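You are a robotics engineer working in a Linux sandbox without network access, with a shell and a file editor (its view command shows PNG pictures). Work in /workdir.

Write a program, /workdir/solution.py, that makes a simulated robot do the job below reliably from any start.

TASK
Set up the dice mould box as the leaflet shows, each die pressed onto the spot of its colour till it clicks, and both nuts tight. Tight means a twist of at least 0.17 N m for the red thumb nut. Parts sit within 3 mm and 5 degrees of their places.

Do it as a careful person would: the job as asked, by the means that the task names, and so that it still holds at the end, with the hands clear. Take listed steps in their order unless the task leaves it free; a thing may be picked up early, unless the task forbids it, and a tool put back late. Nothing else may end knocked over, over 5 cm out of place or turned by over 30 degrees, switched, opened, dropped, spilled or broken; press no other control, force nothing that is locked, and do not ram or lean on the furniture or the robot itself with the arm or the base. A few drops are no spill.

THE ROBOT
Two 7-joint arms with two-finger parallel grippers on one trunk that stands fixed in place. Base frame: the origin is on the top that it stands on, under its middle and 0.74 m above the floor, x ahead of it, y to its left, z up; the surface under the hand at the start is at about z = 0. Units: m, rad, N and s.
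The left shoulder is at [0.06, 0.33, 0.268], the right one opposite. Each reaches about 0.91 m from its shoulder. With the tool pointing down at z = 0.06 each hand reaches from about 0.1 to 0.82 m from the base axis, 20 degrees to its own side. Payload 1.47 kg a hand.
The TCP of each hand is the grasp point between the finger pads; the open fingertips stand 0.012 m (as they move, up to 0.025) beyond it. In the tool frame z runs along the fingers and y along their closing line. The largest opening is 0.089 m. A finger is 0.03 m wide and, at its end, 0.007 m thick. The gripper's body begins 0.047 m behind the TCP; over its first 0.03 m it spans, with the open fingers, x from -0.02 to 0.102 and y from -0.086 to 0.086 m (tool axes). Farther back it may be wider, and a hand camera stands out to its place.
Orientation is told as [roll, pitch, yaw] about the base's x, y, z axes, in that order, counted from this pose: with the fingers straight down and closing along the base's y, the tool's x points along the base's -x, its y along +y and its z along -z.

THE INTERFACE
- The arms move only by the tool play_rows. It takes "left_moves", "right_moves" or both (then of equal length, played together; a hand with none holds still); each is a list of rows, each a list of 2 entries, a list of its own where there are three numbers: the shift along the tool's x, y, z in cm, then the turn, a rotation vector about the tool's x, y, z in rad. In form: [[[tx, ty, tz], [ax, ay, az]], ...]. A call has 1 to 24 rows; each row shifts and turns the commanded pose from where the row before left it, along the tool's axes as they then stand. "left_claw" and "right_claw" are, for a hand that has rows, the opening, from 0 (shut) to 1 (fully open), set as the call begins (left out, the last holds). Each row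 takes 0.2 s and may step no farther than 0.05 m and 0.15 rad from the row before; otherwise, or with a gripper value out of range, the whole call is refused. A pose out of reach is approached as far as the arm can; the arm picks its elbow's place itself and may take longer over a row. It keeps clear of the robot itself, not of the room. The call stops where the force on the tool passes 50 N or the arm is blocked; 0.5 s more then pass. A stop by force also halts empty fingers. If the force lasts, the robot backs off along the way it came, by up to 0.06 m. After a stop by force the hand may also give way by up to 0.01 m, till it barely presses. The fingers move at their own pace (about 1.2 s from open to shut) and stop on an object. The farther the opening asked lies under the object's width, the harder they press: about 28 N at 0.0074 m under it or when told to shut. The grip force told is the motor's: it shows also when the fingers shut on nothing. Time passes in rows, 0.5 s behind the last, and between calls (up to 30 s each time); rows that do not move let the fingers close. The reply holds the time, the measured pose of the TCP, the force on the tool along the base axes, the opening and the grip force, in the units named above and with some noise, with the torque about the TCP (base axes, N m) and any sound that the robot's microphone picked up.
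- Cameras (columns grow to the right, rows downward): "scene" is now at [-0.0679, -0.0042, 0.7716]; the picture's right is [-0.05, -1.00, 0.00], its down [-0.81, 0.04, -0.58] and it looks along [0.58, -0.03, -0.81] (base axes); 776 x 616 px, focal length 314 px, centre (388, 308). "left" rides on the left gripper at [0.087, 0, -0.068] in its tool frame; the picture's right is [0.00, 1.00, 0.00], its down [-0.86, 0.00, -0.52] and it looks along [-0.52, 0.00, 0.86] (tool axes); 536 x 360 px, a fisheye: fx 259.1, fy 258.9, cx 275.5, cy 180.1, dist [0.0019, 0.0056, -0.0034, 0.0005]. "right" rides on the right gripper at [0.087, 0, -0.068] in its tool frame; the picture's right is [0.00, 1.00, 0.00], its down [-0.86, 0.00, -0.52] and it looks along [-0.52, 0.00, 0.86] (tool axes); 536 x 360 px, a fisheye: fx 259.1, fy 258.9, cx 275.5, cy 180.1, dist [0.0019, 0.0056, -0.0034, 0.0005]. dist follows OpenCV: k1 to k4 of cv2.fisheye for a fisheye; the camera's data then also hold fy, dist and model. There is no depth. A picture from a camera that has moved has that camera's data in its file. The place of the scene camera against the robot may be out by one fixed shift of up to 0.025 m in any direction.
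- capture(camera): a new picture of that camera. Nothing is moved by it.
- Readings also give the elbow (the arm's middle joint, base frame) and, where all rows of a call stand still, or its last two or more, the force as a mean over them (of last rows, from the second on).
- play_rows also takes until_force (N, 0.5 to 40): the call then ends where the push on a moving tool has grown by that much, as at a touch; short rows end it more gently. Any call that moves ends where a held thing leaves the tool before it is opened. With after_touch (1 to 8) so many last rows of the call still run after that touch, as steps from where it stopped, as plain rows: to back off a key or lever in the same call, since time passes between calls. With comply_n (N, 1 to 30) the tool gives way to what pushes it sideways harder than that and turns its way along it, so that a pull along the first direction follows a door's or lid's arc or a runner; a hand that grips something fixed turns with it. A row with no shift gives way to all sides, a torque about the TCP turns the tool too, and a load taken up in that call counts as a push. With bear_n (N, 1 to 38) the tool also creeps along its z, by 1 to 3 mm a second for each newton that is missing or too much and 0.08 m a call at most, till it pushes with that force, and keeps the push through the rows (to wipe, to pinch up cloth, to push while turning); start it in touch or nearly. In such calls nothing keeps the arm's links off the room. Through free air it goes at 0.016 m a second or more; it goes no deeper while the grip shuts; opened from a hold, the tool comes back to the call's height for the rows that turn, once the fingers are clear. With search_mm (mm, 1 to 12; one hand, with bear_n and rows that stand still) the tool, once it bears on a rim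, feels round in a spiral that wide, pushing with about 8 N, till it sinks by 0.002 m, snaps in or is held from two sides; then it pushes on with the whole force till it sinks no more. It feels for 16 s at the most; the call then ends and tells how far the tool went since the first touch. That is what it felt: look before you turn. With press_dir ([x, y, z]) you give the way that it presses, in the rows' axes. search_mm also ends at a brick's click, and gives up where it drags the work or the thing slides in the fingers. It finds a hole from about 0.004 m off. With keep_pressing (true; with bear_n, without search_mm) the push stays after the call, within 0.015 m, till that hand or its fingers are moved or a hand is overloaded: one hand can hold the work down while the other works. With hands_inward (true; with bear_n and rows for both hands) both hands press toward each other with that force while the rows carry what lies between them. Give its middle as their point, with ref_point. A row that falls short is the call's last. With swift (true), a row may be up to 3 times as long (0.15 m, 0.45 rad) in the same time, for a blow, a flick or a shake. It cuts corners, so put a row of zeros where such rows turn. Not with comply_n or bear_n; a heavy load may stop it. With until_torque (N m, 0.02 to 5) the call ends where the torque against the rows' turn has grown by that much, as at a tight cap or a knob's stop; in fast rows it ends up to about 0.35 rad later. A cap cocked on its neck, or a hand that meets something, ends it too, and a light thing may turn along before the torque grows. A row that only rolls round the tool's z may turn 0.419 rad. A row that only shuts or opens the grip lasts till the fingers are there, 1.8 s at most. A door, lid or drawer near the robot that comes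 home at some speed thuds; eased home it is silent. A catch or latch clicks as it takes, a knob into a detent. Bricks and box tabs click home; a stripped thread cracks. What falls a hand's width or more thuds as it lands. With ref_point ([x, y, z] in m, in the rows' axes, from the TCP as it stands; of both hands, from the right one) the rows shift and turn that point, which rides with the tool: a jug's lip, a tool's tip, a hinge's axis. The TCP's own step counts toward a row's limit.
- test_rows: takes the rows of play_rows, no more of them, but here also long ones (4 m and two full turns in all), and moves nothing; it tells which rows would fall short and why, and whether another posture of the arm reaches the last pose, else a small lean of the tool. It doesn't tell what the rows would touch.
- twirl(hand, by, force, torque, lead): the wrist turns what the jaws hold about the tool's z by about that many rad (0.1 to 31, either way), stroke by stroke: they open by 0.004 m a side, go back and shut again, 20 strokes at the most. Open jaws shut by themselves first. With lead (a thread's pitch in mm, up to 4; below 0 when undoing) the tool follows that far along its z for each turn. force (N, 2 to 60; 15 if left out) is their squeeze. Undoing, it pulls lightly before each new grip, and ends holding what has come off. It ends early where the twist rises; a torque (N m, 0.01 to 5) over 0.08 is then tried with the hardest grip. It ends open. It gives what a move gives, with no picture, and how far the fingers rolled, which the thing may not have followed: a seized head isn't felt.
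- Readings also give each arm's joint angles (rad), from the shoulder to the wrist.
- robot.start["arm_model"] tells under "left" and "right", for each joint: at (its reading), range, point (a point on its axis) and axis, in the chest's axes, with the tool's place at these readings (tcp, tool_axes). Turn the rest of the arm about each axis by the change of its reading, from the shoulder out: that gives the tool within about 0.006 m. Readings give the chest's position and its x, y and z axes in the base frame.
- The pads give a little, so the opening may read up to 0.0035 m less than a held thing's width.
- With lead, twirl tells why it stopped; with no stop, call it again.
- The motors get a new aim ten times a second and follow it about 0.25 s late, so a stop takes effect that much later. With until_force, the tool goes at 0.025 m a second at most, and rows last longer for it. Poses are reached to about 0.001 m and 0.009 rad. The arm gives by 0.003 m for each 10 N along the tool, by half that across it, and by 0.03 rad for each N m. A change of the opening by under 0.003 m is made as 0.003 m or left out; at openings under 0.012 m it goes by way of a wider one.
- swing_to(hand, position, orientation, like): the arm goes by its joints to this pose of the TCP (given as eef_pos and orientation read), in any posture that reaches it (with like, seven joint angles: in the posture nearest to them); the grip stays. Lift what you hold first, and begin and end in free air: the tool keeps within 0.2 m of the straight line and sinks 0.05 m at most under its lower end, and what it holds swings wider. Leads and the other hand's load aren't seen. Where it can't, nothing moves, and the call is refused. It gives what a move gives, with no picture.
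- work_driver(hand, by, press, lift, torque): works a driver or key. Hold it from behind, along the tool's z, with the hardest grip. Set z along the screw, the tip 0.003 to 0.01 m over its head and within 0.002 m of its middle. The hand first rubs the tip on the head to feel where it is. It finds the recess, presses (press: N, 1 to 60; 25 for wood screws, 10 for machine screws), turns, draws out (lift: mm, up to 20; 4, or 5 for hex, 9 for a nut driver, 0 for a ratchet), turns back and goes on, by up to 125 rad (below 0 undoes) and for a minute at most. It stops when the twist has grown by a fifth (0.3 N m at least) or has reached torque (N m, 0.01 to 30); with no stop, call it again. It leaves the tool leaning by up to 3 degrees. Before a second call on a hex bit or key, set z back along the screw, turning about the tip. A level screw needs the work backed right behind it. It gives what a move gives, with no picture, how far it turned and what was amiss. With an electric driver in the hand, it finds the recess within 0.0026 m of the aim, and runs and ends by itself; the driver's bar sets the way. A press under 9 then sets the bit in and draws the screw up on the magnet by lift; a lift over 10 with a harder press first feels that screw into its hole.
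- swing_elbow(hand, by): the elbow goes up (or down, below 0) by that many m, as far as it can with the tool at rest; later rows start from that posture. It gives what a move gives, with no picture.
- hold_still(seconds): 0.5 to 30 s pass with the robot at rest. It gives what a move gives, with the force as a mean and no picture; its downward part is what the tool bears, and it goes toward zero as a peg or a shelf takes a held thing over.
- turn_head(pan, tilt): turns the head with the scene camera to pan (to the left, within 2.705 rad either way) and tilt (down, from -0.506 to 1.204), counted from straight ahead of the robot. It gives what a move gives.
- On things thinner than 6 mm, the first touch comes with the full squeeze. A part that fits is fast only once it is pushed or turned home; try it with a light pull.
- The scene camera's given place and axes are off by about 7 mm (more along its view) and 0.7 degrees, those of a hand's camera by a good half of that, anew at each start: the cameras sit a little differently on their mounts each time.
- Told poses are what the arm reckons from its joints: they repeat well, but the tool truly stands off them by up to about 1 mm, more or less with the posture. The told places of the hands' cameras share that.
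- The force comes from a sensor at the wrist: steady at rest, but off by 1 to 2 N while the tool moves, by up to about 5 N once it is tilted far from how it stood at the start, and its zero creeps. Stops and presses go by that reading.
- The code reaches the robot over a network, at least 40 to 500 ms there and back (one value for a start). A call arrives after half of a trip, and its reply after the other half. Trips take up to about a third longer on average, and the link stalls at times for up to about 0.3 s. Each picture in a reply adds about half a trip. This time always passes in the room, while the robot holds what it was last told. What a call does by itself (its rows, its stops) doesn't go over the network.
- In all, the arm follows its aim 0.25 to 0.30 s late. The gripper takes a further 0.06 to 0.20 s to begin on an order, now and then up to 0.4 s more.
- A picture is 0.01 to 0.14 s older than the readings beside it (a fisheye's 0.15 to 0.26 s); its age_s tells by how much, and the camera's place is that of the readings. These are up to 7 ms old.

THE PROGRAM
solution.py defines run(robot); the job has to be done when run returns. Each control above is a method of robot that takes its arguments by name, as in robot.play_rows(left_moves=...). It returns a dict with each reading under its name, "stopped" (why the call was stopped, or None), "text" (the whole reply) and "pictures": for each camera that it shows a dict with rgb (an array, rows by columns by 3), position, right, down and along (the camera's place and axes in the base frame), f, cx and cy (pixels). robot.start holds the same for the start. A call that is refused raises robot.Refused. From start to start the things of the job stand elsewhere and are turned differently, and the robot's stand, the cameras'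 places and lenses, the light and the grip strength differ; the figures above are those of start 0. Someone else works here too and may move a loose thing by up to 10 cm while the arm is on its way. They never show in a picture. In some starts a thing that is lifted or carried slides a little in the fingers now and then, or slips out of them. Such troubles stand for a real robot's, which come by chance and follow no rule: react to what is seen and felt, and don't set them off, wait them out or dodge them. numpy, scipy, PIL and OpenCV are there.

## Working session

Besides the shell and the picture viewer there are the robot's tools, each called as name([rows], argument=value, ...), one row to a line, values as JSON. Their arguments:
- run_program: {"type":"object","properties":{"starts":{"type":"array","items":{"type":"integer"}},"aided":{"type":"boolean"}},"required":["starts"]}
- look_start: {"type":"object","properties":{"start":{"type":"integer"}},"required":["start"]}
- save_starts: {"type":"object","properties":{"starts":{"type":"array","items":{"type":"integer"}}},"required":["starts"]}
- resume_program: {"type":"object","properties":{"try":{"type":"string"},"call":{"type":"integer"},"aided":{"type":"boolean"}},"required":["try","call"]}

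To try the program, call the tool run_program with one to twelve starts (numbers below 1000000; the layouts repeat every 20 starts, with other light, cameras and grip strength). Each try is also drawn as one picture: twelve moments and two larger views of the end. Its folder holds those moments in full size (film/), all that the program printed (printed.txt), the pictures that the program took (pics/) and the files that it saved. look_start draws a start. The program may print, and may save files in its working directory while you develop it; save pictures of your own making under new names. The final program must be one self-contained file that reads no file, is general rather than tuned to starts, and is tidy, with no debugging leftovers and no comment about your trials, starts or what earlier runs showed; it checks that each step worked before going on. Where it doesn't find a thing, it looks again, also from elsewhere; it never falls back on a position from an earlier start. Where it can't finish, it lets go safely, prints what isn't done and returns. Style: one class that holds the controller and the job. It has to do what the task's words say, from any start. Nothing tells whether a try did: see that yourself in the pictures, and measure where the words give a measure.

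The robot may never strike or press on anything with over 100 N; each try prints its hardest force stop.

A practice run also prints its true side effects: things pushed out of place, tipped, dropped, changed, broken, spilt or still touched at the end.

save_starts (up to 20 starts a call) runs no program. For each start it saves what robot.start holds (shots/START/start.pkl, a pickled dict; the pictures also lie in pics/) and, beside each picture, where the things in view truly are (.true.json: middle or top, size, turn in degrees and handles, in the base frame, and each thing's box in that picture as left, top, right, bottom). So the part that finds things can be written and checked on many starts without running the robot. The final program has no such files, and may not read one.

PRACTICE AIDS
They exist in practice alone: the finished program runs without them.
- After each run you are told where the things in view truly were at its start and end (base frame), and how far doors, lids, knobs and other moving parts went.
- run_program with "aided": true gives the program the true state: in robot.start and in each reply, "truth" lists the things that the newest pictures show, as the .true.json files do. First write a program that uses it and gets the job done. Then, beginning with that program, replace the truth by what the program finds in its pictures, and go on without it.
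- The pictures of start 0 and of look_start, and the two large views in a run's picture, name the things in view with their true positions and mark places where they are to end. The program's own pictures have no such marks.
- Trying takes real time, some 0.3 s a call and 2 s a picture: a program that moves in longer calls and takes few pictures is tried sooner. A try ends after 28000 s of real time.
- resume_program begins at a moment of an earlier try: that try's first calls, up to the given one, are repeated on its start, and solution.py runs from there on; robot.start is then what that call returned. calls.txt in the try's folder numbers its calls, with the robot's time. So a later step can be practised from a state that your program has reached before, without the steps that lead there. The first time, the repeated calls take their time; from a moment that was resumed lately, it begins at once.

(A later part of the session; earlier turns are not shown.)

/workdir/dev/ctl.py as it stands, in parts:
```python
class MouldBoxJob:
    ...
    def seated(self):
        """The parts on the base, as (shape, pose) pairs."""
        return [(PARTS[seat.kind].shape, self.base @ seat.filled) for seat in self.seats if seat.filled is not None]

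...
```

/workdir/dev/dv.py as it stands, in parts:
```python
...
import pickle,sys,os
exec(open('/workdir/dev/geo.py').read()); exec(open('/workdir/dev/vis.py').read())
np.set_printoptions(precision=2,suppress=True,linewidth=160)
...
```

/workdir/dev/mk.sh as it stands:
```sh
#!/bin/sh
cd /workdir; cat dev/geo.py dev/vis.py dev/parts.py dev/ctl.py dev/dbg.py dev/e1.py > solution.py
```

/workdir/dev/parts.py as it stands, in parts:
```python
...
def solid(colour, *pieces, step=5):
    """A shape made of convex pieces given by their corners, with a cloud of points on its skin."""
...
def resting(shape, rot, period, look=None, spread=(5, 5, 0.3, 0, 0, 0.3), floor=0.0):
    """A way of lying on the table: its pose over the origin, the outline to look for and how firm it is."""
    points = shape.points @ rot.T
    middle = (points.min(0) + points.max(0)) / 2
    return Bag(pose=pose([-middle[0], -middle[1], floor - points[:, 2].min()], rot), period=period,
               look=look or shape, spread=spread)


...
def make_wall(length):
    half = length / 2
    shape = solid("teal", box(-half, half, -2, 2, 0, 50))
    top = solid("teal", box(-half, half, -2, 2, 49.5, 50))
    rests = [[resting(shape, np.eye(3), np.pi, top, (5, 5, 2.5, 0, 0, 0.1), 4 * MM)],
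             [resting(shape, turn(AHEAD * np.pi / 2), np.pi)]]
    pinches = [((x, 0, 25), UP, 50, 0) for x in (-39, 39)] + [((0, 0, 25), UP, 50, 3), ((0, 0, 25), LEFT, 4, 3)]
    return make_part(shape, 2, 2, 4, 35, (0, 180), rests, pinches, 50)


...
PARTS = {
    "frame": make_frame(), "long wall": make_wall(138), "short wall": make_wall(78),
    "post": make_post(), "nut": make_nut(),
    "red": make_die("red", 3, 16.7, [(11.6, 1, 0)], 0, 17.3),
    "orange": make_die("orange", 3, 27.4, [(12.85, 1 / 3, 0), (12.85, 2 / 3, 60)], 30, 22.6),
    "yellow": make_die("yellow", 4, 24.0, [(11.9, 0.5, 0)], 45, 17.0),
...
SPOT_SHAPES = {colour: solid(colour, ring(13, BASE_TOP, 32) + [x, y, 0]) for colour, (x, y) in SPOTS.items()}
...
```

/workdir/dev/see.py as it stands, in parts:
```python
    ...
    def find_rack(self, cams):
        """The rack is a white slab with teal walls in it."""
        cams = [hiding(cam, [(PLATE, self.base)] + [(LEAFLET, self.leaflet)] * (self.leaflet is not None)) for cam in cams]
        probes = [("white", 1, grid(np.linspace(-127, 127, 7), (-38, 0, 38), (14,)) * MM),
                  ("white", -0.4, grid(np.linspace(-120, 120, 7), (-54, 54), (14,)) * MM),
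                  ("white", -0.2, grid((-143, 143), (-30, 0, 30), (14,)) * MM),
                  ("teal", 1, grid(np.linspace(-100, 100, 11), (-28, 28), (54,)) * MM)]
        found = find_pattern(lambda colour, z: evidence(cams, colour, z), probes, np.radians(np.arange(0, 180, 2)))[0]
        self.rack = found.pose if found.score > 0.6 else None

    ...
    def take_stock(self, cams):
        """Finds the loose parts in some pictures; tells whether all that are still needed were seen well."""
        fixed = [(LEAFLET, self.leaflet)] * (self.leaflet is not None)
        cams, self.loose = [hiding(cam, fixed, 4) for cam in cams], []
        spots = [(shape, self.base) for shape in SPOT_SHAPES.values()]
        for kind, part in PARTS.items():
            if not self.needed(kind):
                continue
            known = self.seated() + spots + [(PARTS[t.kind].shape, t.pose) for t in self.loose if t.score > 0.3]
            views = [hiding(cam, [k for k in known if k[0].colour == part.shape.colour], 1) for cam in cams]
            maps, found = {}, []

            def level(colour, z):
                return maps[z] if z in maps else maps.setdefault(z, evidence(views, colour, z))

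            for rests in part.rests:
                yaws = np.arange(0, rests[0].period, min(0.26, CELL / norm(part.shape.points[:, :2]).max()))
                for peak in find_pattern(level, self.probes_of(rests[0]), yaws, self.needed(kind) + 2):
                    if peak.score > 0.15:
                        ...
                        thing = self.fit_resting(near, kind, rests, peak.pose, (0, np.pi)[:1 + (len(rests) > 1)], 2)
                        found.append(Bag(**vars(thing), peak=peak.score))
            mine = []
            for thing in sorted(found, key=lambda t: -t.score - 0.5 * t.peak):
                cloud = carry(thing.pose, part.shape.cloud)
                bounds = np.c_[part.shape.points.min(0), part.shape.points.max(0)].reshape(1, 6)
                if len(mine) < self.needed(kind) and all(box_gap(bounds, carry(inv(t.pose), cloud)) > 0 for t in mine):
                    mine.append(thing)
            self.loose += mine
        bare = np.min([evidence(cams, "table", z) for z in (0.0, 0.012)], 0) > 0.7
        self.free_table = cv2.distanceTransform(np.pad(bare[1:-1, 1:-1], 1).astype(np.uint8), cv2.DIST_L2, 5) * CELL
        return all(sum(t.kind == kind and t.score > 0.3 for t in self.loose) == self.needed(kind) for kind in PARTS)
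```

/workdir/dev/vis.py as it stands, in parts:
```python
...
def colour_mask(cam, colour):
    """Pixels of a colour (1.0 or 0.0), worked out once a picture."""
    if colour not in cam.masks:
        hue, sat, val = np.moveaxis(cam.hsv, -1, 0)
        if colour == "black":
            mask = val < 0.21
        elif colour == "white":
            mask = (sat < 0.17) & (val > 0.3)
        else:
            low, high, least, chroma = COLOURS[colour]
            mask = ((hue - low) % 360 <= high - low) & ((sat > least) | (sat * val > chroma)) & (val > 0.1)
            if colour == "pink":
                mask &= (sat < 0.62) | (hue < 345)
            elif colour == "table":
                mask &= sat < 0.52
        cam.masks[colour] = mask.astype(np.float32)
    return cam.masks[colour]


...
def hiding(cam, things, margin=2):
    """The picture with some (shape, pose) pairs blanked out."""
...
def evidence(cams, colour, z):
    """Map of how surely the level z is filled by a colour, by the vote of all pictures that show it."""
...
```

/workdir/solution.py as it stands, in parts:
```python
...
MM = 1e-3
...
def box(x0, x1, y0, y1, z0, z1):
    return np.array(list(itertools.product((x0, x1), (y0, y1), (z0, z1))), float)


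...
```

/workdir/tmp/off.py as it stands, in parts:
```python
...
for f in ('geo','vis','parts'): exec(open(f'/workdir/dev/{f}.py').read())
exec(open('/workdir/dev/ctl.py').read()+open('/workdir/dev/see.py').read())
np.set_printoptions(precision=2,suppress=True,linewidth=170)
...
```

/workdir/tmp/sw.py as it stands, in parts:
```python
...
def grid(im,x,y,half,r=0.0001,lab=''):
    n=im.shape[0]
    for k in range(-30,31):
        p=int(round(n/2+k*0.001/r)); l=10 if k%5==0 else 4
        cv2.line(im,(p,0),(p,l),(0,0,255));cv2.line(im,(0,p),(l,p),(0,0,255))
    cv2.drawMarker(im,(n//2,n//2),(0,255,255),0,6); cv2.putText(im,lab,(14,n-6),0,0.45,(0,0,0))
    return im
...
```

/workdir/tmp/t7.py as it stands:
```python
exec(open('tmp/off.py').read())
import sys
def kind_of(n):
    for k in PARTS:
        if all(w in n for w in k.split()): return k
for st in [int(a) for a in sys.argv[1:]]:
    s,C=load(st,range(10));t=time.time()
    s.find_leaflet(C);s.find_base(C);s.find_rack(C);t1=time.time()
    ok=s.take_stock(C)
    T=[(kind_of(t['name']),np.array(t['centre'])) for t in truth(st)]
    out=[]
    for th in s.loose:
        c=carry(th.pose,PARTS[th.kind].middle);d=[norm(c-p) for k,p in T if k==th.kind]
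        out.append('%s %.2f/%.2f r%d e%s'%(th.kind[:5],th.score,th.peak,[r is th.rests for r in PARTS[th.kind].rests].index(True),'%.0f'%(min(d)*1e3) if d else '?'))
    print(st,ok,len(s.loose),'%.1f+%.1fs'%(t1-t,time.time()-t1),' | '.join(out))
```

View /workdir/tmp/a.png

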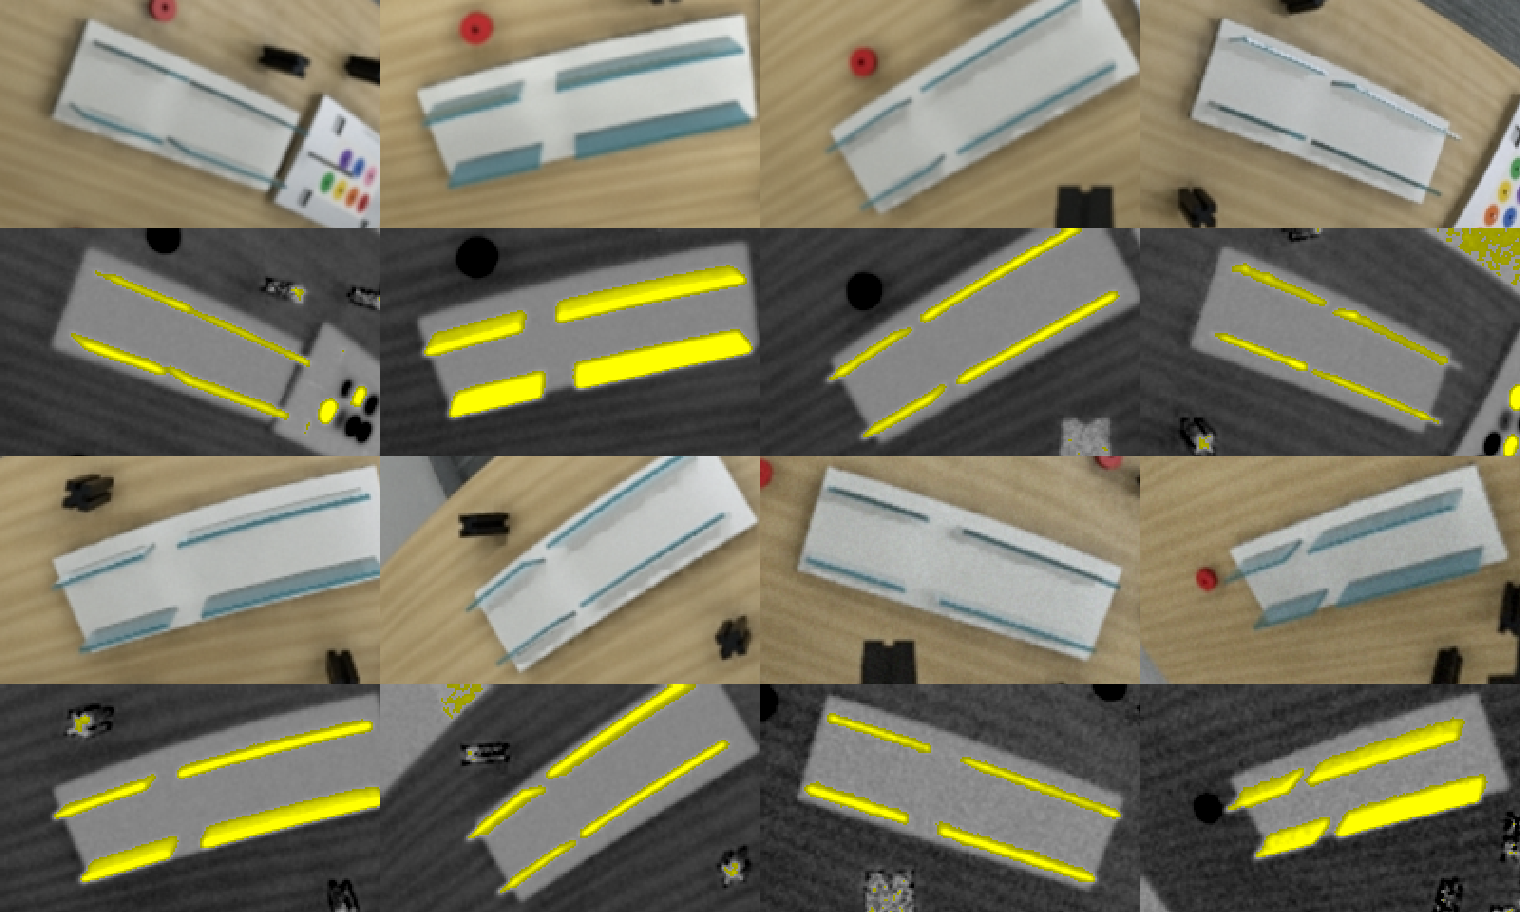

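```bash
cd /workdir; export OMP_NUM_THREADS=1 OPENBLAS_NUM_THREADS=1; python - <<'E'
import re
def sub(f,a,b,n=1):
    s=open(f).read(); assert s.count(a)>=1,(f,a); open(f,'w').write(s.replace(a,b))
sub('dev/vis.py','''            mask = (sat < 0.17) & (val > 0.3)
''','''            mask = (sat < 0.17) & (val > 0.3)
        elif colour == "glass":
            red, green, blue = np.moveaxis(cv2.blur(cam.rgb, (3, 3)), -1, 0)
            mask = (green > 1.05 * red) & (blue > 0.95 * red) & (blue < 1.35 * green) & (val > 0.17)
''')
sub('dev/parts.py','''    shape = solid("teal", box(-half, half, -2, 2, 0, 50))
    top = solid("teal", box(-half, half, -2, 2, 49.5, 50))
    rests = [[resting(shape, np.eye(3), np.pi, top, (5, 5, 2.5, 0, 0, 0.1), 4 * MM)],
''','''    shape = solid("glass", box(-half, half, -2, 2, 0, 50))
    top = solid("glass", box(-half, half, -2, 2, 9, 50))
    rests = [[resting(shape, np.eye(3), np.pi, top, (5, 5, 1, 0, 0, 0.1), 5 * MM)],
''')
sub('dev/see.py','''        cams, self.loose = [hiding(cam, fixed, 4) for cam in cams], []
        spots = [(shape, self.base) for shape in SPOT_SHAPES.values()]
''','''        fixed += self.seated() + [(shape, self.base) for shape in SPOT_SHAPES.values()]
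        views, self.loose = [hiding(cam, fixed, 3) for cam in cams], []
''')
sub('dev/see.py','''            known = self.seated() + spots + [(PARTS[t.kind].shape, t.pose) for t in self.loose if t.score > 0.3]
            views = [hiding(cam, [k for k in known if k[0].colour == part.shape.colour], 1) for cam in cams]
''','')
sub('dev/see.py','''            self.loose += mine
''','''            self.loose += mine
            views = [hiding(cam, [(part.shape, t.pose) for t in mine if t.score > 0.3], 1) for cam in views]
''')
sub('dev/see.py','''        bare = np.min([evidence(cams, "table", z)''','''        bare = np.min([evidence([hiding(cam, fixed[:1]) for cam in cams], "table", z)''')
sub('dev/see.py','("teal", 1, grid(np.linspace(-100, 100, 11), (-28, 28), (54,)) * MM)','("glass", 1, grid(np.linspace(-100, 100, 11), (-28, 28), (36,)) * MM)')
E
sed -i "s/if th.kind in \['x'\]//" tmp/t7.py
(timeout 500 python tmp/t7.py 0 2 3 5 7 > tmp/o1.txt 2>&1 & timeout 500 python tmp/t7.py 11 14 16 18 19 > tmp/o2.txt 2>&1; wait); cat tmp/o1.txt tmp/o2.txt | cut -c1-175; cut -c1-170 runs/012_start0/printed.txt | grep -E "^(twirl|bear|down|target|nut|grip)" | tail -16
```

```text
0 False 18 2.2+5.2s frame 0.56/0.93 r0 e6 | long  0.62/0.64 r0 e5 | long  0.51/0.62 r0 e6 | short 0.52/0.65 r0 e1 | short 0.49/0.66 r0 e5 | post 0.33/0.72 r0 e4 | post 0.37/0.
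2 True 18 1.3+4.1s frame 0.68/0.98 r0 e1 | long  0.82/0.69 r0 e5 | long  0.72/0.70 r0 e3 | short 0.71/0.70 r0 e3 | short 0.68/0.75 r0 e2 | post 0.63/0.73 r0 e1 | post 0.51/0.7
3 True 18 1.3+4.1s frame 0.61/0.95 r0 e6 | long  0.66/0.73 r0 e6 | long  0.59/0.69 r0 e5 | short 0.79/0.72 r0 e4 | short 0.62/0.69 r0 e6 | post 0.46/0.71 r0 e7 | post 0.36/0.7
5 True 18 1.3+4.2s frame 0.58/0.99 r0 e2 | long  0.73/0.79 r0 e2 | long  0.50/0.72 r0 e4 | short 0.74/0.79 r0 e3 | short 0.42/0.75 r0 e4 | post 0.63/0.74 r0 e1 | post 0.51/0.7
7 True 18 1.3+4.2s frame 0.47/0.94 r0 e6 | long  0.61/0.61 r0 e4 | long  0.54/0.58 r0 e1 | short 0.43/0.66 r0 e2 | short 0.39/0.67 r0 e2 | post 0.45/0.75 r0 e7 | post 0.50/0.6
11 False 18 2.1+5.0s frame 0.35/0.94 r0 e6 | long  0.87/0.77 r0 e5 | long  0.76/0.71 r0 e6 | short 0.58/0.75 r0 e4 | short 0.56/0.69 r0 e5 | post 0.38/0.72 r0 e4 | post 0.33/0
14 False 18 1.3+4.1s frame 0.54/0.96 r0 e8 | long  0.50/0.76 r0 e11 | long  0.11/0.39 r1 e30 | short 0.55/0.79 r0 e8 | short 0.46/0.86 r0 e5 | post 0.43/0.63 r0 e11 | post 0.3
16 False 18 1.3+4.0s frame 0.37/0.96 r0 e5 | long  0.72/0.68 r0 e2 | long  0.69/0.65 r0 e105 | short 0.84/0.66 r0 e144 | short 0.71/0.72 r0 e2 | post 0.70/0.73 r0 e1 | post 0.
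18 False 18 1.3+4.1s frame 0.57/0.94 r0 e4 | long  0.70/0.59 r0 e4 | long  0.64/0.58 r0 e110 | short 0.79/0.62 r0 e128 | short 0.30/0.65 r1 e1141 | post 0.73/0.79 r0 e3 | post
19 True 18 1.4+4.2s frame 0.67/0.97 r0 e2 | long  0.82/0.57 r0 e8 | long  0.70/0.58 r0 e4 | short 0.71/0.64 r0 e3 | short 0.74/0.57 r0 e2 | post 0.68/0.75 r0 e3 | post 0.65/0.
nut [ 0.15 -0.27  0.    0.    0.   -0.  ] 0.6051426576596405
grip t=240.6 p=[539.3 424.6  27.1] F=[0.17 0.04 0.32] M=[-0.03, 0.04, 0.0] w=25.2 g=27.8 stop= {}
target [435.4  -42.11 101.  ]
down t=252.2 p=[434.8 -42.  106.9] F=[ 0.1 -0.1  0.5] M=[0.02, 0.03, -0.01] w=25.2 g=28.2 stop=in row 9 (left hand): the force on the tool changed by as much as w {}
bear t=253.2 p=[434.8 -42.  106.9] F=[-0.79  1.04  3.23] M=[0.05, 0.09, -0.01] w=25.2 g=28.1 stop= {}
twirl t=294.1 p=[435.7 -42.4 105.4] F=[0.17 0.24 0.41] M=[-0.06, 0.02, 0.0] w=38.2 g=0.0 stop= {'fingers rolled': 12.497, 'strokes': 5}
twirl t=344.6 p=[435.9 -42.5 102.8] F=[0.07 0.41 0.17] M=[-0.05, 0.02, 0.0] w=38.2 g=0.1 stop= {'fingers rolled': 12.497, 'strokes': 5}
twirl t=394.9 p=[435.5 -42.  101.4] F=[0.01 0.29 0.18] M=[-0.02, -0.01, -0.01] w=38.2 g=0.0 stop= {'fingers rolled': 12.497, 'strokes': 5}
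twirl t=455.7 p=[435.4 -42.  100.7] F=[0.   0.24 0.13] M=[-0.03, -0.03, -0.01] w=38.2 g=0.1 stop=t at the wrist rose to the torque asked for {'fingers rolled': 8.57, 'str
nut [0.32 0.3  0.04] 0.7261099817592122
nut [ 0.12 -0.97 -0.    0.   -0.   -0.  ] 0.4926047750081148
grip t=468.8 p=[318.3 304.1  26.4] F=[-0.15  0.27  0.38] M=[-0.04, -0.04, 0.0] w=25.2 g=27.2 stop= {}
target [615.09  62.66 101.  ]
down t=478.7 p=[615.2  62.3 119.6] F=[-0.8 -1.2  2.1] M=[-0.07, -0.02, 0.0] w=25.2 g=27.6 stop=in row 4 (left hand): the force on the tool changed by as much as w {}
bear t=479.6 p=[615.3  63.4 119.9] F=[-1.05 -1.46  3.45] M=[-0.08, -0.01, -0.02] w=25.2 g=28.3 stop= {}
twirl t=500.8 p=[621.1  68.9 119.5] F=[-0.47  0.63  1.85] M=[-0.05, -0.02, 0.0] w=0.0 g=22.8 stop= shut on nothing {'fingers rolled': 3.665, 'strokes': 2}
```

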